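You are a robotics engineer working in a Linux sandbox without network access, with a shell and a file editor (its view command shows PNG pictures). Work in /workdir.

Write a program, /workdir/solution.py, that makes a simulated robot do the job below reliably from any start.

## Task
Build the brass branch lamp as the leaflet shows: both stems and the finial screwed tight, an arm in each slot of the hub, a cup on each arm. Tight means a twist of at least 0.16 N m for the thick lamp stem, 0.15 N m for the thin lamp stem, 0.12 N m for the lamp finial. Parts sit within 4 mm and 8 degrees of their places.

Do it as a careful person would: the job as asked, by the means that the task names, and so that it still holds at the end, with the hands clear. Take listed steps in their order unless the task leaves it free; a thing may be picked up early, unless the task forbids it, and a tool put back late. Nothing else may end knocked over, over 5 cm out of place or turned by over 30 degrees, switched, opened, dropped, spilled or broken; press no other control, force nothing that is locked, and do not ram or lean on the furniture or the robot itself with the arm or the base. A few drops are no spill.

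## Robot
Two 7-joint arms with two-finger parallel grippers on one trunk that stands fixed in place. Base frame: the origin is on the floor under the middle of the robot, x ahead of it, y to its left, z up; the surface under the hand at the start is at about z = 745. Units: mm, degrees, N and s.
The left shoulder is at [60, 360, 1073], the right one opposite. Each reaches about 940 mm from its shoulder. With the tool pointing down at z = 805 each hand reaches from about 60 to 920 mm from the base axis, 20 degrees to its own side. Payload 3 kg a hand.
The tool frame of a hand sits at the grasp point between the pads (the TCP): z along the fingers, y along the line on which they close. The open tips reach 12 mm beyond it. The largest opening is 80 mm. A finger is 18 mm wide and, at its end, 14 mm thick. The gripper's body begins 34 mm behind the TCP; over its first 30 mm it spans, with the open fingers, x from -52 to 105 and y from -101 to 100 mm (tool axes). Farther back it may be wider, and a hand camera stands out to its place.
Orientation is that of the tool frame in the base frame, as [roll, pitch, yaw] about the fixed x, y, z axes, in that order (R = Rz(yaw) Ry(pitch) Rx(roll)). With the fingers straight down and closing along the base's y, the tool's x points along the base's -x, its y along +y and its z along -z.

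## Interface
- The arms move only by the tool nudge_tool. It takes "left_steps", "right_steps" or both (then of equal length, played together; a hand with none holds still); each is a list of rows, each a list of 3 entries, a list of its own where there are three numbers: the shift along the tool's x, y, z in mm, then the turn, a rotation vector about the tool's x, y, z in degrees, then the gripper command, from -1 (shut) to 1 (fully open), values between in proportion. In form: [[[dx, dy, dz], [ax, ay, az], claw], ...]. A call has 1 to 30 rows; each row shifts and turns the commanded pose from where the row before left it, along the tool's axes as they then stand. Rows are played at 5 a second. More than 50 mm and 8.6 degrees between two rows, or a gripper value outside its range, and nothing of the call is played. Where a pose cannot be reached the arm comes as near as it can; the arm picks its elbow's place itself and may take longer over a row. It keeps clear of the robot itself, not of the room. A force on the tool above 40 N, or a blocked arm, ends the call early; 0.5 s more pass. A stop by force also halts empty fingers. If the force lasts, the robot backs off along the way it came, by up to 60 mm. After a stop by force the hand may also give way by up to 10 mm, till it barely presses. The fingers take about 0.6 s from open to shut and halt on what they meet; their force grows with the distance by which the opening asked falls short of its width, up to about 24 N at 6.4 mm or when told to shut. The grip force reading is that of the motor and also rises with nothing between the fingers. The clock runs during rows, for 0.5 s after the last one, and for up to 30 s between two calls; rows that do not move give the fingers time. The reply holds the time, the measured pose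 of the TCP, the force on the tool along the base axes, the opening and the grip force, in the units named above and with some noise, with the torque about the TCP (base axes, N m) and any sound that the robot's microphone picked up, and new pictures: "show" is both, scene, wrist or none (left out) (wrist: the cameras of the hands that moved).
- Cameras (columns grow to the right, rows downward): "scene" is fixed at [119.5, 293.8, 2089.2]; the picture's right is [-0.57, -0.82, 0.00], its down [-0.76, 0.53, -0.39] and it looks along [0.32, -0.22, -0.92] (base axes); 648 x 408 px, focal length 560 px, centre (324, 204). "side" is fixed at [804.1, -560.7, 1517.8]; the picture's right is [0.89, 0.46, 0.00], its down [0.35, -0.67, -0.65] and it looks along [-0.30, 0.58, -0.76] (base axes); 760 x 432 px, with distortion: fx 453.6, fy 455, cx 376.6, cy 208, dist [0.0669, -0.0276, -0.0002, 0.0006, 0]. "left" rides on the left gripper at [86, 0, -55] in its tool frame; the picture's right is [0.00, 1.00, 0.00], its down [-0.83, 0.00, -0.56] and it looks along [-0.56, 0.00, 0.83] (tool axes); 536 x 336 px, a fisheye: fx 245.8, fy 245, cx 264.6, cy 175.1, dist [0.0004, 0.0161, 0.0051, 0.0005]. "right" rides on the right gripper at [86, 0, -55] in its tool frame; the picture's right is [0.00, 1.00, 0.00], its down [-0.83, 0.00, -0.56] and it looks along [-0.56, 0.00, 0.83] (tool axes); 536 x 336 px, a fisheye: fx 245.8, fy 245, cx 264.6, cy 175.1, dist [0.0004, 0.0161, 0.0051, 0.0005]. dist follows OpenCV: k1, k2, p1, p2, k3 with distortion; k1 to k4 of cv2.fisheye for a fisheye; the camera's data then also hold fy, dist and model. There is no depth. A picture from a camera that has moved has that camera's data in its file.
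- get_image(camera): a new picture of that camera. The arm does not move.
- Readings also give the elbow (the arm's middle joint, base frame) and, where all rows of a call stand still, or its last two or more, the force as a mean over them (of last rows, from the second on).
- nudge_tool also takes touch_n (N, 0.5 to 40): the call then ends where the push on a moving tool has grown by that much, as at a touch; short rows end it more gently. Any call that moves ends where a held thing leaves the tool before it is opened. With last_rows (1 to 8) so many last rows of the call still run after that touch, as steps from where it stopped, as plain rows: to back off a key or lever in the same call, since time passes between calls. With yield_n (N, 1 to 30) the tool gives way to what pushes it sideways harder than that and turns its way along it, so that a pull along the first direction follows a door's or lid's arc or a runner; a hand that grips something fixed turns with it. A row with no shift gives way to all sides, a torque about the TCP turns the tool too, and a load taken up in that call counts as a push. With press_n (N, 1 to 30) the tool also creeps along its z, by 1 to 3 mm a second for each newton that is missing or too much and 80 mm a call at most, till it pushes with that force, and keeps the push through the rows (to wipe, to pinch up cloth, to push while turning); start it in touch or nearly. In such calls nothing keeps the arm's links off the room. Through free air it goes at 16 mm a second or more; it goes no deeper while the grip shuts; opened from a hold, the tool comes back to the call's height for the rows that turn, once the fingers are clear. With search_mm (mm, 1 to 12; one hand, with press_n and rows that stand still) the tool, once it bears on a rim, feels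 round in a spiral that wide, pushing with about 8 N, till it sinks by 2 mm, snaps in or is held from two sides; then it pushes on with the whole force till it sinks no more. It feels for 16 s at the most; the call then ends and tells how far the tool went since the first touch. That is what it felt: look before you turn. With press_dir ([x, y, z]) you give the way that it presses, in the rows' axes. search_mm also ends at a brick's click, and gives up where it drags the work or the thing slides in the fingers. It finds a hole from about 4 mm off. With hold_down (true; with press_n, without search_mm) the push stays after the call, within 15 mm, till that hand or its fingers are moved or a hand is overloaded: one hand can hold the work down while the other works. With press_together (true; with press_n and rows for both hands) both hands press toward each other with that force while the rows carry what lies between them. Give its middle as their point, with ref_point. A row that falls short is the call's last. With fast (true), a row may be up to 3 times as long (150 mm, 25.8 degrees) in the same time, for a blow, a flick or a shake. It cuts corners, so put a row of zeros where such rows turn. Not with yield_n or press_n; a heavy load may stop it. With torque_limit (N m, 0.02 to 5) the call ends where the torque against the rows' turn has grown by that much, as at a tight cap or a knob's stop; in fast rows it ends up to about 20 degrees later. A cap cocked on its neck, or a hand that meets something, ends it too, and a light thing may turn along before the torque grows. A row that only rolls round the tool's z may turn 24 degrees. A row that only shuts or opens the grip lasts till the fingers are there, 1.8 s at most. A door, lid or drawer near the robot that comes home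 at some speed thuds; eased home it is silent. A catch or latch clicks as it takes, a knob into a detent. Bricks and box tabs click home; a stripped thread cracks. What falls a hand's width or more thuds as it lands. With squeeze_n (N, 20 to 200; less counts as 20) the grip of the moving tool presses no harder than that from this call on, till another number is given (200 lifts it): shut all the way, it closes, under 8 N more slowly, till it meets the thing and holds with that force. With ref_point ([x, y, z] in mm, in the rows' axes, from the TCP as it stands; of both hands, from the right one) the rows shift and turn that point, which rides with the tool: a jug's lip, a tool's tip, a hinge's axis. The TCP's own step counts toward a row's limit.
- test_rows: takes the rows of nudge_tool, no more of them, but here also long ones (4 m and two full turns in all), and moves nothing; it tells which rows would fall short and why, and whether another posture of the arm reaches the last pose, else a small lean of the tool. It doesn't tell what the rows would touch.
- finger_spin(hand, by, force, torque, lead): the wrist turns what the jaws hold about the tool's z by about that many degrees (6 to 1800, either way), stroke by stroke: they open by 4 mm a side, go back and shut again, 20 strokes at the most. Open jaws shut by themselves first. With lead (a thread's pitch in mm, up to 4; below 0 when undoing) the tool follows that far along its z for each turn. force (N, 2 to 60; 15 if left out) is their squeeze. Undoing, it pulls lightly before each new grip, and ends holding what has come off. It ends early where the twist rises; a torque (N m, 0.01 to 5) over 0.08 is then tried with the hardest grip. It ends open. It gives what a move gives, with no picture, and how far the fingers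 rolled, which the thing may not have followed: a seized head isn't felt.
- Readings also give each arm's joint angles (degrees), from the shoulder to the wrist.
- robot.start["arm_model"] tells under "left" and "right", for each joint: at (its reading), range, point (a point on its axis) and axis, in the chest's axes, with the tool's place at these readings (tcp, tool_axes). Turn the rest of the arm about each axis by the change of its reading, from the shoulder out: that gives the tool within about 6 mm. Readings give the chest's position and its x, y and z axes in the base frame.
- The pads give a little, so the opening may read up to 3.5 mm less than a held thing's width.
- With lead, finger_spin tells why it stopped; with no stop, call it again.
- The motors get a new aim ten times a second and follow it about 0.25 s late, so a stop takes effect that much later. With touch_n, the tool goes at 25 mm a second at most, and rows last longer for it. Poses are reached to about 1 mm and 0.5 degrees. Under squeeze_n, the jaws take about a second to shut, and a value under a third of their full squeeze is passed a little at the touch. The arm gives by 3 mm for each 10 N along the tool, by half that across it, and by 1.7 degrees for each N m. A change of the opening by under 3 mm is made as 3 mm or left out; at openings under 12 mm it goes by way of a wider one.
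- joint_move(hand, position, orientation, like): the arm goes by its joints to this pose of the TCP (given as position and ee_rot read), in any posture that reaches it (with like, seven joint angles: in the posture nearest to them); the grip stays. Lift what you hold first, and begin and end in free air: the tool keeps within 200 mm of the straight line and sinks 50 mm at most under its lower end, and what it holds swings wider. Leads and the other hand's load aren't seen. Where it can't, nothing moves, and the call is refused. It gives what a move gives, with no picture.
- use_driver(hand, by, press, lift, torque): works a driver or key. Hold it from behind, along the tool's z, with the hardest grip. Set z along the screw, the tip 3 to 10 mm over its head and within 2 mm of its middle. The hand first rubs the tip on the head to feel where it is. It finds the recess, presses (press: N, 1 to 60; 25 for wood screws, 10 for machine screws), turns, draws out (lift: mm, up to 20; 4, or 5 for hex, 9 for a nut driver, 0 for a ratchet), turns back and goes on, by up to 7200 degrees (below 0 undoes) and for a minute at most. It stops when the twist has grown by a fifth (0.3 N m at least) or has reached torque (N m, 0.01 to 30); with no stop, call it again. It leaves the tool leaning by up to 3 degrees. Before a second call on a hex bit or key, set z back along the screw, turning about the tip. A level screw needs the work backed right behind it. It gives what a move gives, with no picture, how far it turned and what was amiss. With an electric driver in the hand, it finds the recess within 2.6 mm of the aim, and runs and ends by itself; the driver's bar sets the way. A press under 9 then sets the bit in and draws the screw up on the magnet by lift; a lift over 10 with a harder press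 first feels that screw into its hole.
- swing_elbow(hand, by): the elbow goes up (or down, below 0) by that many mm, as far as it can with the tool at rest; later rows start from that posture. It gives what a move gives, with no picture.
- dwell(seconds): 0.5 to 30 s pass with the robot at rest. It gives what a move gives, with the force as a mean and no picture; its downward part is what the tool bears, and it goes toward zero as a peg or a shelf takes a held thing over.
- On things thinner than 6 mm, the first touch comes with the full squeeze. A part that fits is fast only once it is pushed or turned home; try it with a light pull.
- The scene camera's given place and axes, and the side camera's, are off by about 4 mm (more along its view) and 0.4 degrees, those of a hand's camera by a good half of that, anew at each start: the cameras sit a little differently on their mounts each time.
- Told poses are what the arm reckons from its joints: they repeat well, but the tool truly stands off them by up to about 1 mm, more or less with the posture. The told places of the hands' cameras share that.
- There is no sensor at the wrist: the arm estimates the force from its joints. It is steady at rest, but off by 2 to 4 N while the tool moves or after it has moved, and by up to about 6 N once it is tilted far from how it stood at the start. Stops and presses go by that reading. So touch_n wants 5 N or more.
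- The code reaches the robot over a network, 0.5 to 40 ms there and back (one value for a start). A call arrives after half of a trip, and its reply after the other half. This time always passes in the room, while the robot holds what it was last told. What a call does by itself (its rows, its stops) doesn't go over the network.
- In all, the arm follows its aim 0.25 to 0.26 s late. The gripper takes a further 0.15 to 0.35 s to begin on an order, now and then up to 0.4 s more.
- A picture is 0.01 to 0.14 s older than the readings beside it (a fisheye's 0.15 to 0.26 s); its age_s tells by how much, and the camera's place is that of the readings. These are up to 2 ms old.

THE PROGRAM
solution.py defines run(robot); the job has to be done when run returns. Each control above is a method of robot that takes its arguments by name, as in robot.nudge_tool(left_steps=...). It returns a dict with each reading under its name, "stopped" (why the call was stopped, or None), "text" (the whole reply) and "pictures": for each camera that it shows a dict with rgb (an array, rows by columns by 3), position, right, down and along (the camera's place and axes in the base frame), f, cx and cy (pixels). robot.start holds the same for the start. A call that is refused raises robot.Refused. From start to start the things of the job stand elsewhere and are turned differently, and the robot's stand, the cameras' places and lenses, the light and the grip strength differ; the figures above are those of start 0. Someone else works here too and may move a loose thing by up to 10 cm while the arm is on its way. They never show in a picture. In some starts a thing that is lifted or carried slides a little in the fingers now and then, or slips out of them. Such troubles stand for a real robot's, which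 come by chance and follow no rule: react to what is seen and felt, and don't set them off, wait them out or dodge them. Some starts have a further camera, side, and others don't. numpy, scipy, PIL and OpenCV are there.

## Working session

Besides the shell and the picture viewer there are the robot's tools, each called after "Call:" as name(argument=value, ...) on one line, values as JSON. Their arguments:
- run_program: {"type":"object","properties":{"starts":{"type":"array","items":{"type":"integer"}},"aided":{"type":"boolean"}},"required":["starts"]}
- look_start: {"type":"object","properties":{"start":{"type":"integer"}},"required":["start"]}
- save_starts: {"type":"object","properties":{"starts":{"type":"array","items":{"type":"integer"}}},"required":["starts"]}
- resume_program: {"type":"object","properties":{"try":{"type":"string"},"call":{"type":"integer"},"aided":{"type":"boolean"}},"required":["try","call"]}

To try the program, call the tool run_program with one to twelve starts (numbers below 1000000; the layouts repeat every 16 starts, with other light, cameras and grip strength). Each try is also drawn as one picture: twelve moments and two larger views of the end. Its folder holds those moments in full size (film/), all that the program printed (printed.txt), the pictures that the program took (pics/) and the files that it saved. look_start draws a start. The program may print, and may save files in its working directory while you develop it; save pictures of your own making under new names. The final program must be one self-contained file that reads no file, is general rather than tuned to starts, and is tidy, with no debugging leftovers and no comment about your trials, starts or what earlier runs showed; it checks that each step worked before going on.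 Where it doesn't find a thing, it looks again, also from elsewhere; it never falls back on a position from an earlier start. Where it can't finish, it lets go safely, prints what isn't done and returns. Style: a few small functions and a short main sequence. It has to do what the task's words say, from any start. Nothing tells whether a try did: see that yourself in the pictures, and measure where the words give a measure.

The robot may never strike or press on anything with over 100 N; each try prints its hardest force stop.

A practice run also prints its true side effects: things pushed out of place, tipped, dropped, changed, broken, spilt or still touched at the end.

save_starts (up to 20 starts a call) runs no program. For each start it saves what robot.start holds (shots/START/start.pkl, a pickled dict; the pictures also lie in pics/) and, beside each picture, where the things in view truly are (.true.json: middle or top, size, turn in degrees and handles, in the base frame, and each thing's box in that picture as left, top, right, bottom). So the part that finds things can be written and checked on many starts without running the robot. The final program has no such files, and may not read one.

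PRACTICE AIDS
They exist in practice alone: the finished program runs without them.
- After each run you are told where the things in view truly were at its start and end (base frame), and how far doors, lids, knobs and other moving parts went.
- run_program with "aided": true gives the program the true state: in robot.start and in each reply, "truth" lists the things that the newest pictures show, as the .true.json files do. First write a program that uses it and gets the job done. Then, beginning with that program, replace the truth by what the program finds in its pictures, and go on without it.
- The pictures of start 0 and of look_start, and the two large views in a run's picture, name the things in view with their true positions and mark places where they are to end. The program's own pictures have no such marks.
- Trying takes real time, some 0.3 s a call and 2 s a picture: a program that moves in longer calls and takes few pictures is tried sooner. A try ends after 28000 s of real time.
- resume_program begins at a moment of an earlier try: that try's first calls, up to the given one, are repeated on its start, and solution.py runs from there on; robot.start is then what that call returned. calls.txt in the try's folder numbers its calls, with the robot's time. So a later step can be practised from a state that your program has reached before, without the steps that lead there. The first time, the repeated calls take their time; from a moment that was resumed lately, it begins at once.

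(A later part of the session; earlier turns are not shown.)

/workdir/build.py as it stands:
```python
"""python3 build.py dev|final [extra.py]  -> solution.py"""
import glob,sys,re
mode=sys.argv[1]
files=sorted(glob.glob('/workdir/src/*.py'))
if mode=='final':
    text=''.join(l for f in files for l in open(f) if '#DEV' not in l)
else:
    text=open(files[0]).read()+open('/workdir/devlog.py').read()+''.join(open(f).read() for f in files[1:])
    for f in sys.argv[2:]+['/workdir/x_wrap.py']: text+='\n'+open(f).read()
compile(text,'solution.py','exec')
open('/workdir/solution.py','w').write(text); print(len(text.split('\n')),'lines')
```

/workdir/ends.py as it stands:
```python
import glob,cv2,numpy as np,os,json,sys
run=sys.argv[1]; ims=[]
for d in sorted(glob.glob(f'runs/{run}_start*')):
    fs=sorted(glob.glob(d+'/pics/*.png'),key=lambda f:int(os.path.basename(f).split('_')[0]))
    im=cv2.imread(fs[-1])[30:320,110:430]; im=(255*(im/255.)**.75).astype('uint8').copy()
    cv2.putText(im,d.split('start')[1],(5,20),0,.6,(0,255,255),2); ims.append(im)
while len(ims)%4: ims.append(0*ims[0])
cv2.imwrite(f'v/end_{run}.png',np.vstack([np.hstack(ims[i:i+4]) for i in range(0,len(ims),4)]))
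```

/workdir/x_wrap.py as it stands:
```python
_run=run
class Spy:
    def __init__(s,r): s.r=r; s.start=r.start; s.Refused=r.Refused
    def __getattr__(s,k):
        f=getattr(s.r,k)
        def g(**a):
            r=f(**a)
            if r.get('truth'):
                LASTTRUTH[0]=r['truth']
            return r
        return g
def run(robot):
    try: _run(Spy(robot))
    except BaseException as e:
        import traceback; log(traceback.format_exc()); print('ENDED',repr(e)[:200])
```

Call:
run_program(starts=[180,181,182,183,184,185,186,187,188,189,190,191])

```text
start 180: the program ran to its end; ended at 1449 s after 701 calls; force stops 0; side effects: none; picture: runs/045_start180/film.png
truly, at the start (base frame, mm): slotted lamp hub middle [597.0, -61.0, 764.0], turned 156.0 degrees; lamp arm middle [417.0, 283.0, 758.0], turned 120.0 degrees; lamp arm middle [486.0, 315.0, 778.0], turned 176.0 degrees; lamp arm middle [634.0, 333.0, 774.0], turned -40.0 degrees; lamp arm middle [462.0, 247.0, 758.0], turned -95.0 degrees; lamp arm middle [486.0, 149.0, 758.0], turned -149.0 degrees; wick cup middle [426.0, -167.0, 766.0], turned -157.0 degrees; wick cup middle [542.0, -149.0, 766.0], turned 69.0 degrees; wick cup middle [661.0, -164.0, 766.0], turned 123.0 degrees; wick cup middle [501.0, -271.0, 766.0], turned -90.0 degrees; wick cup middle [553.0, -232.0, 766.0], turned -76.0 degrees; top dish middle [522.0, 389.0, 765.0], turned 82.0 degrees; thick lamp stem middle [614.0, -272.0, 770.0], turned -52.0 degrees; thin lamp stem middle [531.0, -111.0, 800.0], turned -90.0 degrees; lamp finial middle [429.0, -47.0, 765.0], turned -178.0 degrees; lamp foot middle [591.0, 79.0, 773.0], turned -90.0 degrees
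truly, at the end (base frame, mm): slotted lamp hub middle [590.0, 80.0, 856.0], turned 127.0 degrees; lamp arm middle [635.0, 114.0, 870.0], turned 37.0 degrees; lamp arm middle [533.0, 79.0, 870.0], turned -179.0 degrees; lamp arm middle [572.0, 134.0, 870.0], turned 109.0 degrees; lamp arm middle [573.0, 26.0, 870.0], turned -107.0 degrees; lamp arm middle [636.0, 47.0, 870.0], turned -35.0 degrees; wick cup middle [561.0, 166.0, 895.0], turned 162.0 degrees; wick cup middle [664.0, 27.0, 895.0], turned -89.0 degrees; wick cup middle [499.0, 79.0, 895.0], turned 128.0 degrees; wick cup middle [662.0, 134.0, 895.0], turned -92.0 degrees; wick cup middle [563.0, -7.0, 895.0], turned 126.0 degrees; top dish middle [590.0, 80.0, 941.0], turned 15.0 degrees; thick lamp stem middle [590.0, 80.0, 830.0], turned -89.0 degrees; thin lamp stem middle [590.0, 80.0, 914.0], turned -102.0 degrees; lamp finial middle [590.0, 80.0, 977.0], turned -137.0 degrees; teacloth middle [595.0, 583.0, 768.0], its own corners [[562.0, 568.0, 745.0], [631.0, 512.0, 746.0], [675.0, 652.0, 746.0], [505.0, 635.0, 746.0]], 29% lying open
Setback: the cup has slipped out
The lamp is built.

start 181: the program ran to its end; ended at 1391 s after 634 calls; force stops 1, the hardest at 40 N; side effects: none; picture: runs/045_start181/film.png
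truly, at the start (base frame, mm): slotted lamp hub middle [600.0, -84.0, 764.0], turned -139.0 degrees; lamp arm middle [428.0, 395.0, 755.0], turned -134.0 degrees; lamp arm middle [506.0, 277.0, 776.0], turned -90.0 degrees; lamp arm middle [561.0, 277.0, 776.0], turned -90.0 degrees; lamp arm middle [468.0, 168.0, 758.0], turned -114.0 degrees; lamp arm middle [671.0, 277.0, 776.0], turned -90.0 degrees; wick cup middle [433.0, -257.0, 766.0], turned -170.0 degrees; wick cup middle [625.0, -272.0, 766.0], turned 94.0 degrees; wick cup middle [420.0, -146.0, 766.0], turned 34.0 degrees; wick cup middle [504.0, -216.0, 766.0], turned -180.0 degrees; wick cup middle [628.0, -164.0, 766.0], turned 180.0 degrees; top dish middle [541.0, 409.0, 765.0], turned -90.0 degrees; thick lamp stem middle [510.0, -165.0, 770.0], turned 64.0 degrees; thin lamp stem middle [463.0, -35.0, 765.0], turned 142.0 degrees; lamp finial middle [481.0, -105.0, 765.0], turned -9.0 degrees; lamp foot middle [591.0, 79.0, 773.0], turned -90.0 degrees
truly, at the end (base frame, mm): slotted lamp hub middle [592.0, 79.0, 856.0], turned 126.0 degrees; lamp arm middle [575.0, 25.0, 870.0], turned -108.0 degrees; lamp arm middle [638.0, 46.0, 870.0], turned -36.0 degrees; lamp arm middle [575.0, 133.0, 870.0], turned 107.0 degrees; lamp arm middle [638.0, 112.0, 870.0], turned 35.0 degrees; lamp arm middle [535.0, 80.0, 870.0], turned 180.0 degrees; wick cup middle [565.0, -8.0, 895.0], turned 89.0 degrees; wick cup middle [501.0, 80.0, 895.0], turned -54.0 degrees; wick cup middle [565.0, 165.0, 895.0], turned 17.0 degrees; wick cup middle [665.0, 25.0, 895.0], turned -56.0 degrees; wick cup middle [666.0, 132.0, 895.0], turned 159.0 degrees; top dish middle [593.0, 79.0, 941.0], turned -28.0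 degrees; thick lamp stem middle [592.0, 79.0, 830.0], turned 51.0 degrees; thin lamp stem middle [592.0, 79.0, 914.0], turned -66.0 degrees; lamp finial middle [592.0, 79.0, 977.0], turned 32.0 degrees; teacloth middle [595.0, 583.0, 768.0], its own corners [[562.0, 568.0, 745.0], [631.0, 512.0, 746.0], [675.0, 652.0, 746.0], [505.0, 635.0, 746.0]], 29% lying open
The lamp is built.

start 182: the program ran to its end; ended at 1349 s after 624 calls; force stops 0; side effects: none; picture: runs/045_start182/film.png
truly, at the start (base frame, mm): slotted lamp hub middle [651.0, -122.0, 764.0], turned 92.0 degrees; lamp arm middle [458.0, 125.0, 754.0], turned -1.0 degrees; lamp arm middle [695.0, 320.0, 758.0], turned -4.0 degrees; lamp arm middle [474.0, 53.0, 758.0], turned -85.0 degrees; lamp arm middle [666.0, 227.0, 776.0], turned -90.0 degrees; lamp arm middle [721.0, 227.0, 776.0], turned -90.0 degrees; wick cup middle [462.0, -206.0, 766.0], turned 14.0 degrees; wick cup middle [591.0, -241.0, 766.0], turned -90.0 degrees; wick cup middle [703.0, -220.0, 766.0], turned 149.0 degrees; wick cup middle [472.0, -297.0, 766.0], turned -138.0 degrees; wick cup middle [631.0, -321.0, 766.0], turned -90.0 degrees; top dish middle [510.0, 380.0, 765.0], turned -16.0 degrees; thick lamp stem middle [555.0, -292.0, 770.0], turned 100.0 degrees; thin lamp stem middle [676.0, -336.0, 765.0], turned 110.0 degrees; lamp finial middle [525.0, -177.0, 765.0], turned 56.0 degrees; lamp foot middle [641.0, 29.0, 773.0], turned -90.0 degrees
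truly, at the end (base frame, mm): slotted lamp hub middle [640.0, 31.0, 856.0], turned 126.0 degrees; lamp arm middle [584.0, 30.0, 870.0], turned -180.0 degrees; lamp arm middle [687.0, -2.0, 870.0], turned -36.0 degrees; lamp arm middle [623.0, -23.0, 870.0], turned -108.0 degrees; lamp arm middle [686.0, 64.0, 870.0], turned 36.0 degrees; lamp arm middle [623.0, 85.0, 870.0], turned 108.0 degrees; wick cup middle [612.0, 117.0, 895.0], turned -18.0 degrees; wick cup middle [613.0, -56.0, 895.0], turned -18.0 degrees; wick cup middle [550.0, 30.0, 895.0], turned 127.0 degrees; wick cup middle [714.0, 85.0, 895.0], turned 87.0 degrees; wick cup middle [715.0, -22.0, 895.0], turned -53.0 degrees; top dish middle [640.0, 31.0, 941.0], turned 47.0 degrees; thick lamp stem middle [640.0, 31.0, 830.0], turned -99.0 degrees; thin lamp stem middle [640.0, 31.0, 914.0], turned -94.0 degrees; lamp finial middle [640.0, 31.0, 977.0], turned 62.0 degrees; teacloth middle [645.0, 533.0, 768.0], its own corners [[612.0, 518.0, 745.0], [681.0, 462.0, 746.0], [725.0, 602.0, 746.0], [555.0, 584.0, 746.0]], 29% lying open
The lamp is built.

start 183: the program ran to its end; ended at 1618 s after 794 calls; force stops 0; side effects: none; picture: runs/045_start183/film.png
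truly, at the start (base frame, mm): slotted lamp hub middle [707.0, -79.0, 764.0], turned 45.0 degrees; lamp arm middle [514.0, 225.0, 755.0], turned 36.0 degrees; lamp arm middle [606.0, 277.0, 776.0], turned -90.0 degrees; lamp arm middle [528.0, 177.0, 758.0], turned -99.0 degrees; lamp arm middle [798.0, 431.0, 758.0], turned -140.0 degrees; lamp arm middle [814.0, 264.0, 758.0], turned 117.0 degrees; wick cup middle [535.0, -194.0, 766.0], turned 92.0 degrees; wick cup middle [641.0, -191.0, 766.0], turned -90.0 degrees; wick cup middle [729.0, -166.0, 766.0], turned -25.0 degrees; wick cup middle [564.0, -288.0, 766.0], turned 163.0 degrees; wick cup middle [689.0, -289.0, 766.0], turned -6.0 degrees; top dish middle [578.0, 436.0, 765.0], turned 50.0 degrees; thick lamp stem middle [637.0, -234.0, 770.0], turned 91.0 degrees; thin lamp stem middle [605.0, -42.0, 765.0], turned 45.0 degrees; lamp finial middle [609.0, -101.0, 765.0], turned 141.0 degrees; green parts board middle [671.0, 79.0, 759.0], turned -90.0 degrees
truly, at the end (base frame, mm): slotted lamp hub middle [647.0, 81.0, 856.0], turned 114.0 degrees; lamp arm middle [685.0, 38.0, 870.0], turned -48.0 degrees; lamp arm middle [642.0, 137.0, 870.0], turned 96.0 degrees; lamp arm middle [699.0, 103.0, 870.0], turned 24.0 degrees; lamp arm middle [618.0, 32.0, 870.0], turned -121.0 degrees; lamp arm middle [592.0, 93.0, 870.0], turned 168.0 degrees; wick cup middle [638.0, 171.0, 895.0], turned 113.0 degrees; wick cup middle [707.0, 13.0, 895.0], turned 7.0 degrees; wick cup middle [558.0, 101.0, 895.0], turned -103.0 degrees; wick cup middle [600.0, 2.0, 895.0], turned -134.0 degrees; wick cup middle [730.0, 117.0, 895.0], turned 148.0 degrees; top dish middle [647.0, 81.0, 941.0], turned 96.0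 degrees; thick lamp stem middle [647.0, 81.0, 830.0], turned -90.0 degrees; thin lamp stem middle [647.0, 81.0, 914.0], turned -76.0 degrees; lamp finial middle [647.0, 81.0, 977.0], turned 52.0 degrees; teacloth middle [695.0, 583.0, 768.0], its own corners [[662.0, 568.0, 745.0], [731.0, 512.0, 746.0], [775.0, 652.0, 746.0], [605.0, 634.0, 746.0]], 29% lying open
Setback: the finial is not where it was
Setback: the arm was not gripped
Setback: the arm has slipped out
The lamp is built.

start 184: the program ran to its end; ended at 1465 s after 673 calls; force stops 0; side effects: none; picture: runs/045_start184/film.png
truly, at the start (base frame, mm): slotted lamp hub middle [705.0, -218.0, 764.0], turned -171.0 degrees; lamp arm middle [465.0, 149.0, 756.0], turned 46.0 degrees; lamp arm middle [739.0, 365.0, 758.0], turned -91.0 degrees; lamp arm middle [517.0, 7.0, 758.0], turned 171.0 degrees; lamp arm middle [487.0, 117.0, 757.0], turned 44.0 degrees; lamp arm middle [721.0, 227.0, 776.0], turned -90.0 degrees; wick cup middle [554.0, -148.0, 766.0], turned -20.0 degrees; wick cup middle [504.0, -332.0, 766.0], turned 49.0 degrees; wick cup middle [462.0, -162.0, 766.0], turned -106.0 degrees; wick cup middle [471.0, -231.0, 766.0], turned -87.0 degrees; wick cup middle [631.0, -321.0, 766.0], turned -90.0 degrees; top dish middle [539.0, 379.0, 765.0], turned -36.0 degrees; thick lamp stem middle [521.0, -101.0, 798.0], turned -90.0 degrees; thin lamp stem middle [673.0, -346.0, 765.0], turned 0.0 degrees; lamp finial middle [580.0, -225.0, 765.0], turned 82.0 degrees; lamp foot middle [641.0, 29.0, 773.0], turned -90.0 degrees
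truly, at the end (base frame, mm): slotted lamp hub middle [641.0, 29.0, 856.0], turned -18.0 degrees; lamp arm middle [584.0, 30.0, 870.0], turned 180.0 degrees; lamp arm middle [623.0, -25.0, 870.0], turned -108.0 degrees; lamp arm middle [686.0, -4.0, 870.0], turned -36.0 degrees; lamp arm middle [624.0, 83.0, 870.0], turned 108.0 degrees; lamp arm middle [687.0, 62.0, 870.0], turned 36.0 degrees; wick cup middle [613.0, 116.0, 895.0], turned -128.0 degrees; wick cup middle [714.0, -24.0, 895.0], turned 90.0 degrees; wick cup middle [714.0, 82.0, 895.0], turned -164.0 degrees; wick cup middle [612.0, -57.0, 895.0], turned -56.0 degrees; wick cup middle [550.0, 30.0, 895.0], turned 87.0 degrees; top dish middle [640.0, 29.0, 941.0], turned -135.0 degrees; thick lamp stem middle [640.0, 30.0, 830.0], turned -49.0 degrees; thin lamp stem middle [640.0, 30.0, 914.0], turned -96.0 degrees; lamp finial middle [640.0, 30.0, 977.0], turned -147.0 degrees; teacloth middle [645.0, 533.0, 768.0], its own corners [[612.0, 518.0, 745.0], [681.0, 462.0, 746.0], [725.0, 602.0, 746.0], [555.0, 585.0, 746.0]], 29% lying open
Setback: the finial is not seen in the fingers
The lamp is built.

start 185: the program ran to its end; ended at 1516 s after 732 calls; force stops 0; side effects: none; picture: runs/045_start185/film.png
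truly, at the start (base frame, mm): slotted lamp hub middle [741.0, -142.0, 764.0], turned -31.0 degrees; lamp arm middle [532.0, 168.0, 758.0], turned 127.0 degrees; lamp arm middle [606.0, 177.0, 776.0], turned -90.0 degrees; lamp arm middle [661.0, 177.0, 776.0], turned -90.0 degrees; lamp arm middle [716.0, 177.0, 776.0], turned -90.0 degrees; lamp arm middle [771.0, 177.0, 776.0], turned -90.0 degrees; wick cup middle [549.0, -309.0, 766.0], turned 79.0 degrees; wick cup middle [762.0, -351.0, 766.0], turned -88.0 degrees; wick cup middle [721.0, -291.0, 766.0], turned -90.0 degrees; wick cup middle [622.0, -287.0, 766.0], turned -107.0 degrees; wick cup middle [618.0, -142.0, 766.0], turned 170.0 degrees; top dish middle [627.0, 337.0, 765.0], turned -179.0 degrees; thick lamp stem middle [571.0, -151.0, 798.0], turned -90.0 degrees; thin lamp stem middle [603.0, -391.0, 765.0], turned 171.0 degrees; lamp finial middle [757.0, -300.0, 765.0], turned -148.0 degrees; green parts board middle [671.0, -21.0, 759.0], turned -90.0 degrees
truly, at the end (base frame, mm): slotted lamp hub middle [645.0, -22.0, 856.0], turned -163.0 degrees; lamp arm middle [692.0, 11.0, 870.0], turned 35.0 degrees; lamp arm middle [691.0, -56.0, 870.0], turned -37.0 degrees; lamp arm middle [627.0, -76.0, 870.0], turned -109.0 degrees; lamp arm middle [629.0, 32.0, 870.0], turned 107.0 degrees; lamp arm middle [589.0, -21.0, 870.0], turned 179.0 degrees; wick cup middle [718.0, -76.0, 895.0], turned 125.0 degrees; wick cup middle [720.0, 30.0, 895.0], turned 95.0 degrees; wick cup middle [619.0, 65.0, 895.0], turned 56.0 degrees; wick cup middle [555.0, -21.0, 895.0], turned -130.0 degrees; wick cup middle [616.0, -108.0, 895.0], turned -130.0 degrees; top dish middle [646.0, -22.0,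 941.0], turned 78.0 degrees; thick lamp stem middle [646.0, -22.0, 830.0], turned -71.0 degrees; thin lamp stem middle [646.0, -22.0, 914.0], turned -68.0 degrees; lamp finial middle [646.0, -22.0, 977.0], turned -131.0 degrees; teacloth middle [695.0, 483.0, 768.0], its own corners [[662.0, 468.0, 745.0], [731.0, 412.0, 746.0], [775.0, 552.0, 746.0], [605.0, 534.0, 746.0]], 29% lying open
Setback: the thin stem has slipped out
Setback: the finial has slipped out
Setback: the cup has slipped out
The lamp is built.

start 186: the program ran to its end; ended at 1546 s after 769 calls; force stops 0; side effects: none; picture: runs/045_start186/film.png
truly, at the start (base frame, mm): slotted lamp hub middle [603.0, -135.0, 764.0], turned -81.0 degrees; lamp arm middle [451.0, 227.0, 776.0], turned -90.0 degrees; lamp arm middle [524.0, 290.0, 758.0], turned -46.0 degrees; lamp arm middle [460.0, 110.0, 758.0], turned 170.0 degrees; lamp arm middle [616.0, 227.0, 776.0], turned -90.0 degrees; lamp arm middle [702.0, 301.0, 758.0], turned -96.0 degrees; wick cup middle [415.0, -299.0, 766.0], turned 100.0 degrees; wick cup middle [541.0, -241.0, 766.0], turned -90.0 degrees; wick cup middle [670.0, -284.0, 766.0], turned -155.0 degrees; wick cup middle [501.0, -321.0, 766.0], turned -90.0 degrees; wick cup middle [518.0, -99.0, 766.0], turned 179.0 degrees; top dish middle [506.0, 379.0, 765.0], turned 86.0 degrees; thick lamp stem middle [453.0, -202.0, 770.0], turned -70.0 degrees; thin lamp stem middle [605.0, -274.0, 765.0], turned 6.0 degrees; lamp finial middle [638.0, -222.0, 765.0], turned 176.0 degrees; lamp leaflet middle [845.0, 89.0, 878.0], turned -92.0 degrees
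truly, at the end (base frame, mm): slotted lamp hub middle [589.0, 29.0, 856.0], turned 125.0 degrees; lamp arm middle [634.0, -5.0, 870.0], turned -37.0 degrees; lamp arm middle [571.0, -25.0, 870.0], turned -109.0 degrees; lamp arm middle [635.0, 61.0, 870.0], turned 35.0 degrees; lamp arm middle [572.0, 83.0, 870.0], turned 107.0 degrees; lamp arm middle [532.0, 29.0, 870.0], turned 179.0 degrees; wick cup middle [562.0, 115.0, 895.0], turned 22.0 degrees; wick cup middle [663.0, 81.0, 895.0], turned 92.0 degrees; wick cup middle [498.0, 30.0, 895.0], turned -162.0 degrees; wick cup middle [662.0, -25.0, 895.0], turned -18.0 degrees; wick cup middle [560.0, -58.0, 895.0], turned -163.0 degrees; top dish middle [588.0, 28.0, 941.0], turned 150.0 degrees; thick lamp stem middle [589.0, 28.0, 830.0], turned -82.0 degrees; thin lamp stem middle [589.0, 28.0, 914.0], turned -117.0 degrees; lamp finial middle [589.0, 28.0, 977.0], turned -133.0 degrees; teacloth middle [595.0, 533.0, 768.0], its own corners [[562.0, 518.0, 745.0], [632.0, 462.0, 746.0], [675.0, 602.0, 746.0], [505.0, 585.0, 746.0]], 29% lying open
Setback: the thick stem is not where it was
Setback: the arm does not go in
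Setback: the arm was not gripped
The lamp is built.

start 187: the program ran to its end; ended at 1330 s after 608 calls; force stops 0; side effects: none; picture: runs/045_start187/film.png
truly, at the start (base frame, mm): slotted lamp hub middle [718.0, -152.0, 764.0], turned -67.0 degrees; lamp arm middle [513.0, 274.0, 756.0], turned 84.0 degrees; lamp arm middle [540.0, 214.0, 767.0], turned -133.0 degrees; lamp arm middle [518.0, 143.0, 756.0], turned -4.0 degrees; lamp arm middle [716.0, 227.0, 776.0], turned -90.0 degrees; lamp arm middle [771.0, 227.0, 776.0], turned -90.0 degrees; wick cup middle [523.0, -169.0, 766.0], turned 80.0 degrees; wick cup middle [654.0, -304.0, 766.0], turned -161.0 degrees; wick cup middle [762.0, -234.0, 766.0], turned -127.0 degrees; wick cup middle [567.0, -323.0, 766.0], turned 65.0 degrees; wick cup middle [752.0, -315.0, 766.0], turned 125.0 degrees; top dish middle [596.0, 366.0, 765.0], turned -111.0 degrees; thick lamp stem middle [571.0, -101.0, 798.0], turned -90.0 degrees; thin lamp stem middle [631.0, -161.0, 800.0], turned -90.0 degrees; lamp finial middle [612.0, -92.0, 765.0], turned 39.0 degrees; green parts board middle [671.0, 29.0, 759.0], turned -90.0 degrees
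truly, at the end (base frame, mm): slotted lamp hub middle [648.0, 30.0, 856.0], turned 120.0 degrees; lamp arm middle [625.0, -22.0, 870.0], turned -114.0 degrees; lamp arm middle [690.0, -8.0, 870.0], turned -42.0 degrees; lamp arm middle [697.0, 58.0, 870.0], turned 30.0 degrees; lamp arm middle [592.0, 36.0, 870.0], turned 174.0 degrees; lamp arm middle [637.0, 86.0, 870.0], turned 102.0 degrees; wick cup middle [630.0, 119.0, 895.0], turned 84.0 degrees; wick cup middle [727.0, 76.0, 895.0], turned -118.0 degrees; wick cup middle [715.0, -30.0, 895.0], turned 9.0 degrees; wick cup middle [611.0, -53.0, 895.0], turned 48.0 degrees; wick cup middle [557.0, 40.0, 895.0], turned 49.0 degrees; top dish middle [648.0, 30.0, 941.0], turned 142.0 degrees; thick lamp stem middle [648.0, 30.0, 830.0], turned -27.0 degrees; thin lamp stem middle [648.0, 30.0, 914.0], turned -110.0 degrees; lamp finial middle [648.0, 30.0, 977.0], turned -138.0 degrees; teacloth middle [695.0, 533.0, 768.0], its own corners [[662.0, 518.0, 745.0], [731.0, 462.0, 746.0], [775.0, 602.0, 746.0], [605.0, 584.0, 746.0]], 29% lying open
The lamp is built.

start 188: the program ran to its end; ended at 1319 s after 612 calls; force stops 1, the hardest at 40 N; side effects: none; picture: runs/045_start188/film.png
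truly, at the start (base frame, mm): slotted lamp hub middle [592.0, -41.0, 764.0], turned 166.0 degrees; lamp arm middle [459.0, 142.0, 758.0], turned -123.0 degrees; lamp arm middle [424.0, 320.0, 757.0], turned -25.0 degrees; lamp arm middle [561.0, 327.0, 776.0], turned -90.0 degrees; lamp arm middle [616.0, 327.0, 776.0], turned -90.0 degrees; lamp arm middle [690.0, 358.0, 767.0], turned -125.0 degrees; wick cup middle [540.0, -160.0, 766.0], turned 67.0 degrees; wick cup middle [417.0, -212.0, 766.0], turned -157.0 degrees; wick cup middle [667.0, -230.0, 766.0], turned 128.0 degrees; wick cup middle [499.0, -233.0, 766.0], turned 134.0 degrees; wick cup middle [630.0, -153.0, 766.0], turned -54.0 degrees; top dish middle [524.0, 452.0, 765.0], turned -154.0 degrees; thick lamp stem middle [475.0, 0.0, 770.0], turned 66.0 degrees; thin lamp stem middle [674.0, -64.0, 765.0], turned 12.0 degrees; lamp finial middle [444.0, -73.0, 765.0], turned 37.0 degrees; lamp foot middle [591.0, 129.0, 773.0], turned -90.0 degrees
truly, at the end (base frame, mm): slotted lamp hub middle [591.0, 129.0, 856.0], turned -21.0 degrees; lamp arm middle [635.0, 93.0, 870.0], turned -39.0 degrees; lamp arm middle [570.0, 76.0, 870.0], turned -111.0 degrees; lamp arm middle [576.0, 184.0, 870.0], turned 105.0 degrees; lamp arm middle [638.0, 160.0, 870.0], turned 33.0 degrees; lamp arm middle [534.0, 132.0, 870.0], turned 177.0 degrees; wick cup middle [500.0, 134.0, 895.0], turned 52.0 degrees; wick cup middle [567.0, 217.0, 895.0], turned 159.0 degrees; wick cup middle [558.0, 45.0, 895.0], turned -165.0 degrees; wick cup middle [667.0, 179.0, 895.0], turned 122.0 degrees; wick cup middle [661.0, 71.0, 895.0], turned 123.0 degrees; top dish middle [590.0, 129.0, 941.0], turned -96.0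 degrees; thick lamp stem middle [590.0, 129.0, 830.0], turned -91.0 degrees; thin lamp stem middle [590.0, 129.0, 914.0], turned 70.0 degrees; lamp finial middle [590.0, 129.0, 977.0], turned 86.0 degrees; teacloth middle [595.0, 633.0, 768.0], its own corners [[562.0, 618.0, 745.0], [631.0, 562.0, 746.0], [675.0, 702.0, 746.0], [505.0, 685.0, 746.0]], 29% lying open
The lamp is built.

start 189: the program ran to its end; ended at 1361 s after 630 calls; force stops 0; side effects: none; picture: runs/045_start189/film.png
truly, at the start (base frame, mm): slotted lamp hub middle [625.0, -1.0, 764.0], turned -25.0 degrees; lamp arm middle [565.0, 324.0, 758.0], turned 67.0 degrees; lamp arm middle [476.0, 140.0, 758.0], turned -51.0 degrees; lamp arm middle [536.0, 207.0, 758.0], turned 162.0 degrees; lamp arm middle [489.0, 466.0, 758.0], turned -56.0 degrees; lamp arm middle [693.0, 386.0, 758.0], turned -65.0 degrees; wick cup middle [465.0, -127.0, 766.0], turned -1.0 degrees; wick cup middle [591.0, -141.0, 766.0], turned -90.0 degrees; wick cup middle [703.0, -96.0, 766.0], turned -131.0 degrees; wick cup middle [546.0, -195.0, 766.0], turned -109.0 degrees; wick cup middle [692.0, -226.0, 766.0], turned -98.0 degrees; top dish middle [557.0, 472.0, 765.0], turned 73.0 degrees; thick lamp stem middle [497.0, 7.0, 770.0], turned 160.0 degrees; thin lamp stem middle [546.0, -56.0, 765.0], turned 61.0 degrees; lamp finial middle [634.0, -213.0, 765.0], turned -167.0 degrees; lamp foot middle [641.0, 129.0, 773.0], turned -90.0 degrees
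truly, at the end (base frame, mm): slotted lamp hub middle [641.0, 131.0, 856.0], turned 108.0 degrees; lamp arm middle [587.0, 148.0, 870.0], turned 162.0 degrees; lamp arm middle [695.0, 148.0, 870.0], turned 18.0 degrees; lamp arm middle [641.0, 187.0, 870.0], turned 90.0 degrees; lamp arm middle [674.0, 85.0, 870.0], turned -54.0 degrees; lamp arm middle [607.0, 85.0, 870.0], turned -126.0 degrees; wick cup middle [641.0, 221.0, 895.0], turned -72.0 degrees; wick cup middle [728.0, 158.0, 895.0], turned 107.0 degrees; wick cup middle [695.0, 57.0, 895.0], turned 36.0 degrees; wick cup middle [555.0, 159.0, 895.0], turned 0.0 degrees; wick cup middle [587.0, 57.0, 895.0], turned -109.0 degrees; top dish middle [641.0, 131.0, 941.0], turned 63.0 degrees; thick lamp stem middle [641.0, 130.0, 830.0], turned -111.0 degrees; thin lamp stem middle [641.0, 130.0, 914.0], turned 131.0 degrees; lamp finial middle [641.0, 130.0, 977.0], turned -126.0 degrees; teacloth middle [645.0, 633.0, 768.0], its own corners [[612.0, 618.0, 745.0], [681.0, 562.0, 746.0], [725.0, 702.0, 746.0], [555.0, 684.0, 746.0]], 29% lying open
The lamp is built.

start 190: the program ran to its end; ended at 1677 s after 856 calls; force stops 0; side effects: none; picture: runs/045_start190/film.png
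truly, at the start (base frame, mm): slotted lamp hub middle [663.0, -46.0, 764.0], turned -65.0 degrees; lamp arm middle [420.0, 213.0, 767.0], turned 97.0 degrees; lamp arm middle [417.0, 132.0, 757.0], turned -57.0 degrees; lamp arm middle [518.0, 279.0, 758.0], turned 9.0 degrees; lamp arm middle [616.0, 277.0, 776.0], turned -90.0 degrees; lamp arm middle [671.0, 277.0, 776.0], turned -90.0 degrees; wick cup middle [440.0, -201.0, 766.0], turned -179.0 degrees; wick cup middle [574.0, -178.0, 766.0], turned 53.0 degrees; wick cup middle [659.0, -179.0, 766.0], turned 45.0 degrees; wick cup middle [475.0, -290.0, 766.0], turned 127.0 degrees; wick cup middle [581.0, -271.0, 766.0], turned -90.0 degrees; top dish middle [527.0, 398.0, 765.0], turned -27.0 degrees; thick lamp stem middle [516.0, -38.0, 770.0], turned -121.0 degrees; thin lamp stem middle [593.0, -110.0, 765.0], turned 38.0 degrees; lamp finial middle [664.0, -270.0, 765.0], turned 172.0 degrees; lamp foot middle [591.0, 79.0, 773.0], turned -90.0 degrees
truly, at the end (base frame, mm): slotted lamp hub middle [589.0, 81.0, 856.0], turned -90.0 degrees; lamp arm middle [636.0, 114.0, 870.0], turned 36.0 degrees; lamp arm middle [635.0, 47.0, 870.0], turned -36.0 degrees; lamp arm middle [572.0, 27.0, 870.0], turned -108.0 degrees; lamp arm middle [572.0, 135.0, 870.0], turned 108.0 degrees; lamp arm middle [533.0, 81.0, 870.0], turned 180.0 degrees; wick cup middle [562.0, 167.0, 895.0], turned 160.0 degrees; wick cup middle [664.0, 134.0, 895.0], turned 124.0 degrees; wick cup middle [499.0, 82.0, 895.0], turned 49.0 degrees; wick cup middle [561.0, -5.0, 895.0], turned 53.0 degrees; wick cup middle [662.0, 27.0, 895.0], turned -92.0 degrees; top dish middle [589.0, 81.0, 941.0], turned -121.0 degrees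; thick lamp stem middle [589.0, 81.0, 830.0], turned -87.0 degrees; thin lamp stem middle [589.0, 81.0, 914.0], turned -97.0 degrees; lamp finial middle [589.0, 81.0, 977.0], turned -124.0 degrees; teacloth middle [595.0, 583.0, 768.0], its own corners [[562.0, 568.0, 745.0], [631.0, 512.0, 746.0], [675.0, 652.0, 746.0], [505.0, 635.0, 746.0]], 29% lying open
Setback: the arm does not go in
Setback: the arm does not go in
Setback: the right arm was stopped on its way
The lamp is built.

start 191: the program ran to its end; ended at 1686 s after 825 calls; force stops 0; side effects: none; picture: runs/045_start191/film.png
truly, at the start (base frame, mm): slotted lamp hub middle [585.0, -103.0, 764.0], turned 3.0 degrees; lamp arm middle [479.0, 161.0, 758.0], turned 134.0 degrees; lamp arm middle [556.0, 227.0, 776.0], turned -90.0 degrees; lamp arm middle [611.0, 227.0, 776.0], turned -90.0 degrees; lamp arm middle [688.0, 289.0, 758.0], turned 107.0 degrees; lamp arm middle [468.0, 116.0, 756.0], turned -27.0 degrees; wick cup middle [470.0, -339.0, 766.0], turned 165.0 degrees; wick cup middle [696.0, -239.0, 766.0], turned -109.0 degrees; wick cup middle [710.0, -164.0, 766.0], turned -8.0 degrees; wick cup middle [597.0, -183.0, 766.0], turned -97.0 degrees; wick cup middle [687.0, -323.0, 766.0], turned 55.0 degrees; top dish middle [591.0, 359.0, 765.0], turned -90.0 degrees; thick lamp stem middle [518.0, -178.0, 770.0], turned 127.0 degrees; thin lamp stem middle [628.0, -245.0, 765.0], turned 130.0 degrees; lamp finial middle [472.0, -276.0, 765.0], turned 104.0 degrees; lamp foot middle [641.0, 29.0, 773.0], turned -90.0 degrees
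truly, at the end (base frame, mm): slotted lamp hub middle [638.0, 27.0, 856.0], turned -91.0 degrees; lamp arm middle [620.0, -27.0, 870.0], turned -109.0 degrees; lamp arm middle [684.0, -7.0, 870.0], turned -37.0 degrees; lamp arm middle [684.0, 60.0, 870.0], turned 35.0 degrees; lamp arm middle [581.0, 28.0, 870.0], turned 179.0 degrees; lamp arm middle [621.0, 81.0, 870.0], turned 107.0 degrees; wick cup middle [610.0, -59.0, 895.0], turned -164.0 degrees; wick cup middle [547.0, 28.0, 895.0], turned 162.0 degrees; wick cup middle [711.0, -27.0, 895.0], turned 124.0 degrees; wick cup middle [611.0, 114.0, 895.0], turned -126.0 degrees; wick cup middle [712.0, 79.0, 895.0], turned -165.0 degrees; top dish middle [638.0, 27.0, 941.0], turned 150.0 degrees; thick lamp stem middle [638.0, 27.0, 830.0], turned 51.0 degrees; thin lamp stem middle [638.0, 27.0, 914.0], turned 80.0 degrees; lamp finial middle [638.0, 27.0, 977.0], turned 76.0 degrees; teacloth middle [645.0, 533.0, 768.0], its own corners [[612.0, 518.0, 745.0], [681.0, 462.0, 746.0], [725.0, 602.0, 746.0], [555.0, 584.0, 746.0]], 29% lying open
Setback: the arm was not gripped
Setback: the left arm was stopped on its way
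Setback: the left arm was stopped on its way
Setback: the left arm was stopped on its way
The lamp is built.
```

```bash
cd /workdir && cmp solution.py v/final_d.py && echo same && ls runs/045_start191 && python3 ends.py 045 && for n in 181 188 190 191; do echo "== $n"; grep -n -i "stop" runs/045_start$n/calls.txt | grep -v -i "touch" | head -12 | cut -c1-260; done; head -5 runs/045_start191/calls.txt | cut -c1-300
```

```text
same
calls.txt
film
film.png
pics
printed.txt
solution.py
== 181
== 188
== 190
== 191
1 1.0 s nudge_tool
2 2.0 s nudge_tool
3 3.1 s joint_move
4 3.4 s get_image
5 4.7 s joint_move
```

View /workdir/v/end_045.png

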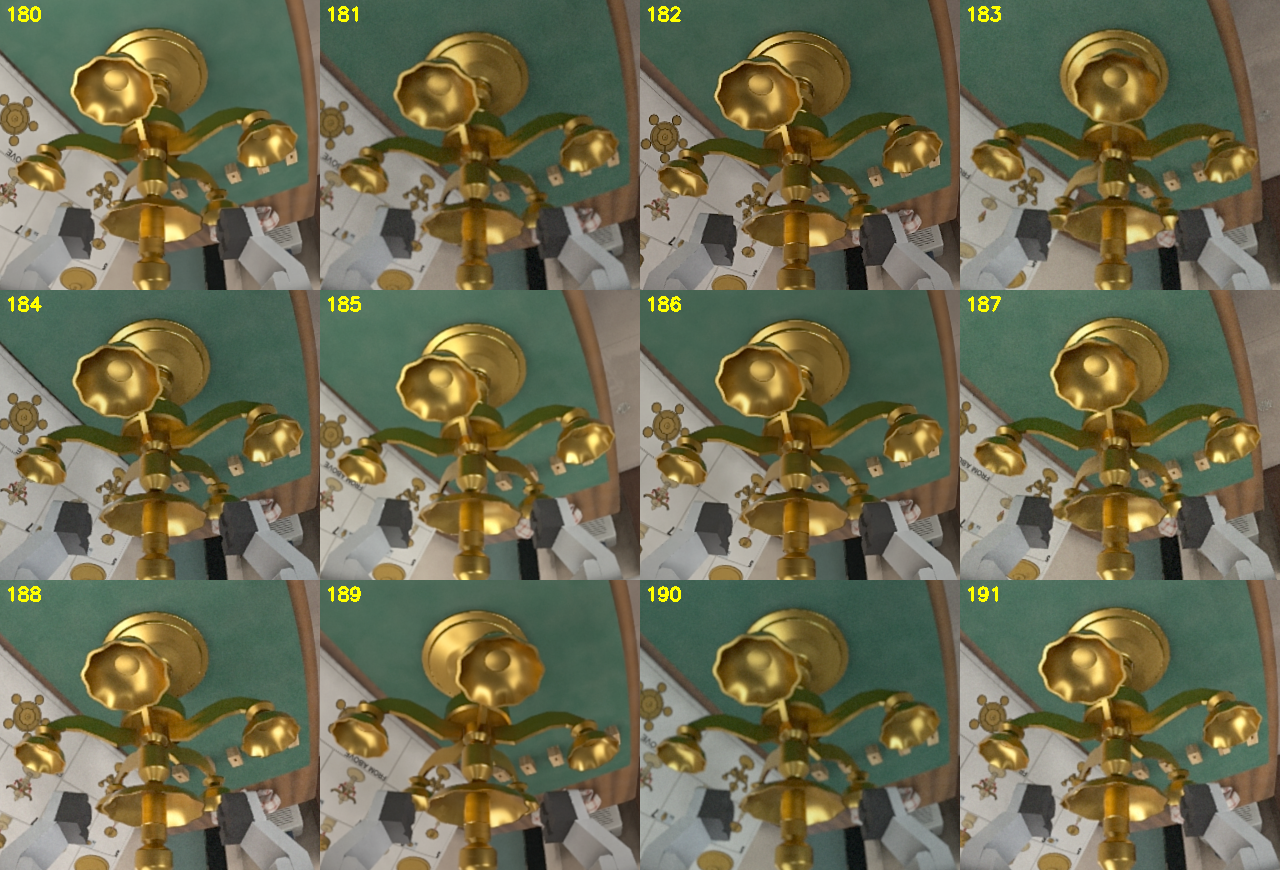

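View /workdir/runs/045_start191/film.png

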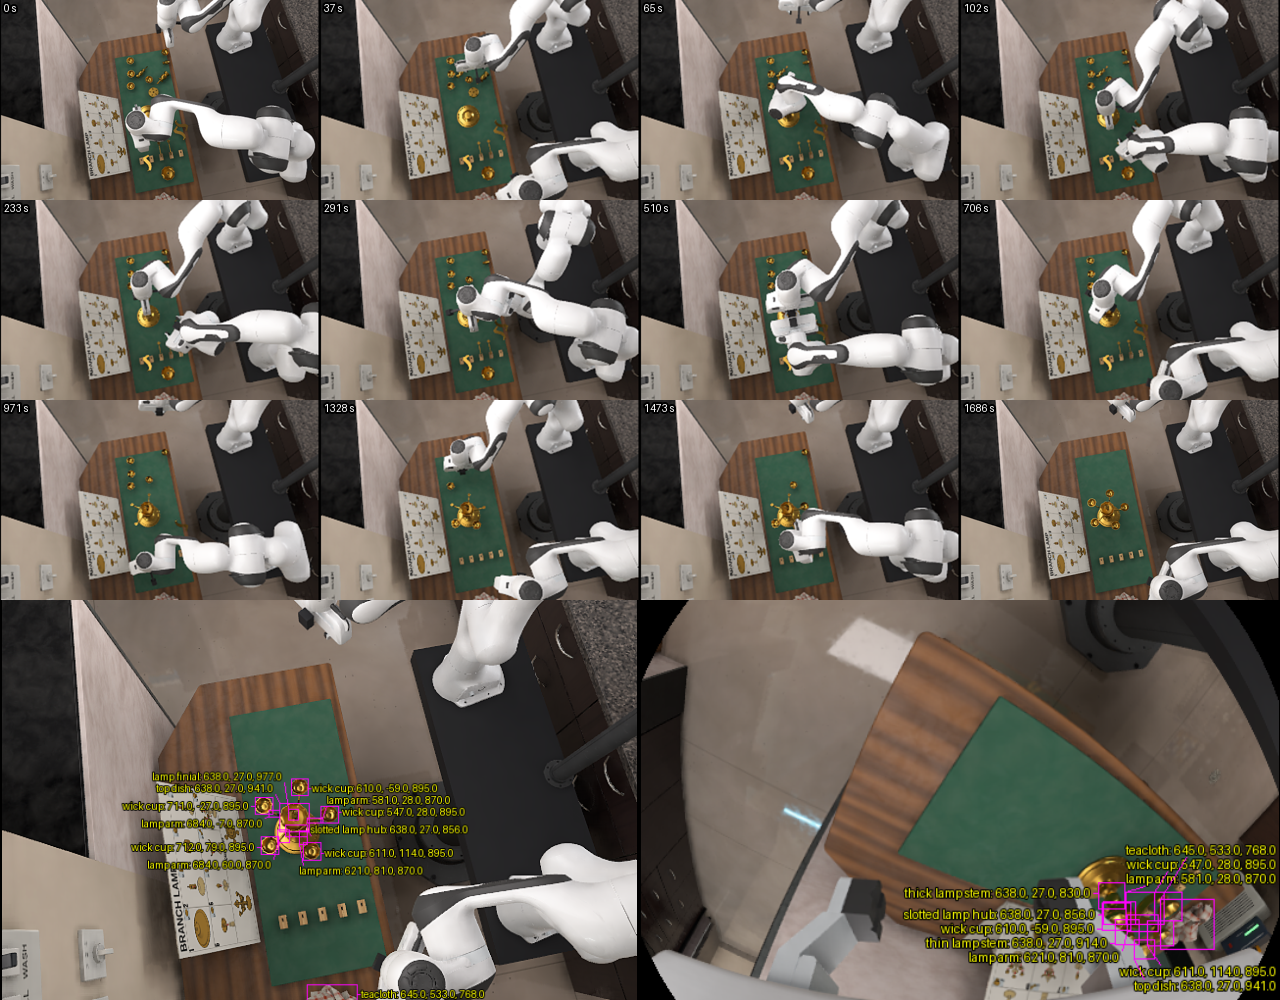

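```bash
cd /workdir && cat x_few.py && python3 build.py dev x_few.py
```

```text
_N=[0]
def on_trouble(bench):
    _N[0]+=1
    if _N[0]>7: raise SystemExit('too many troubles')
1904 lines
```

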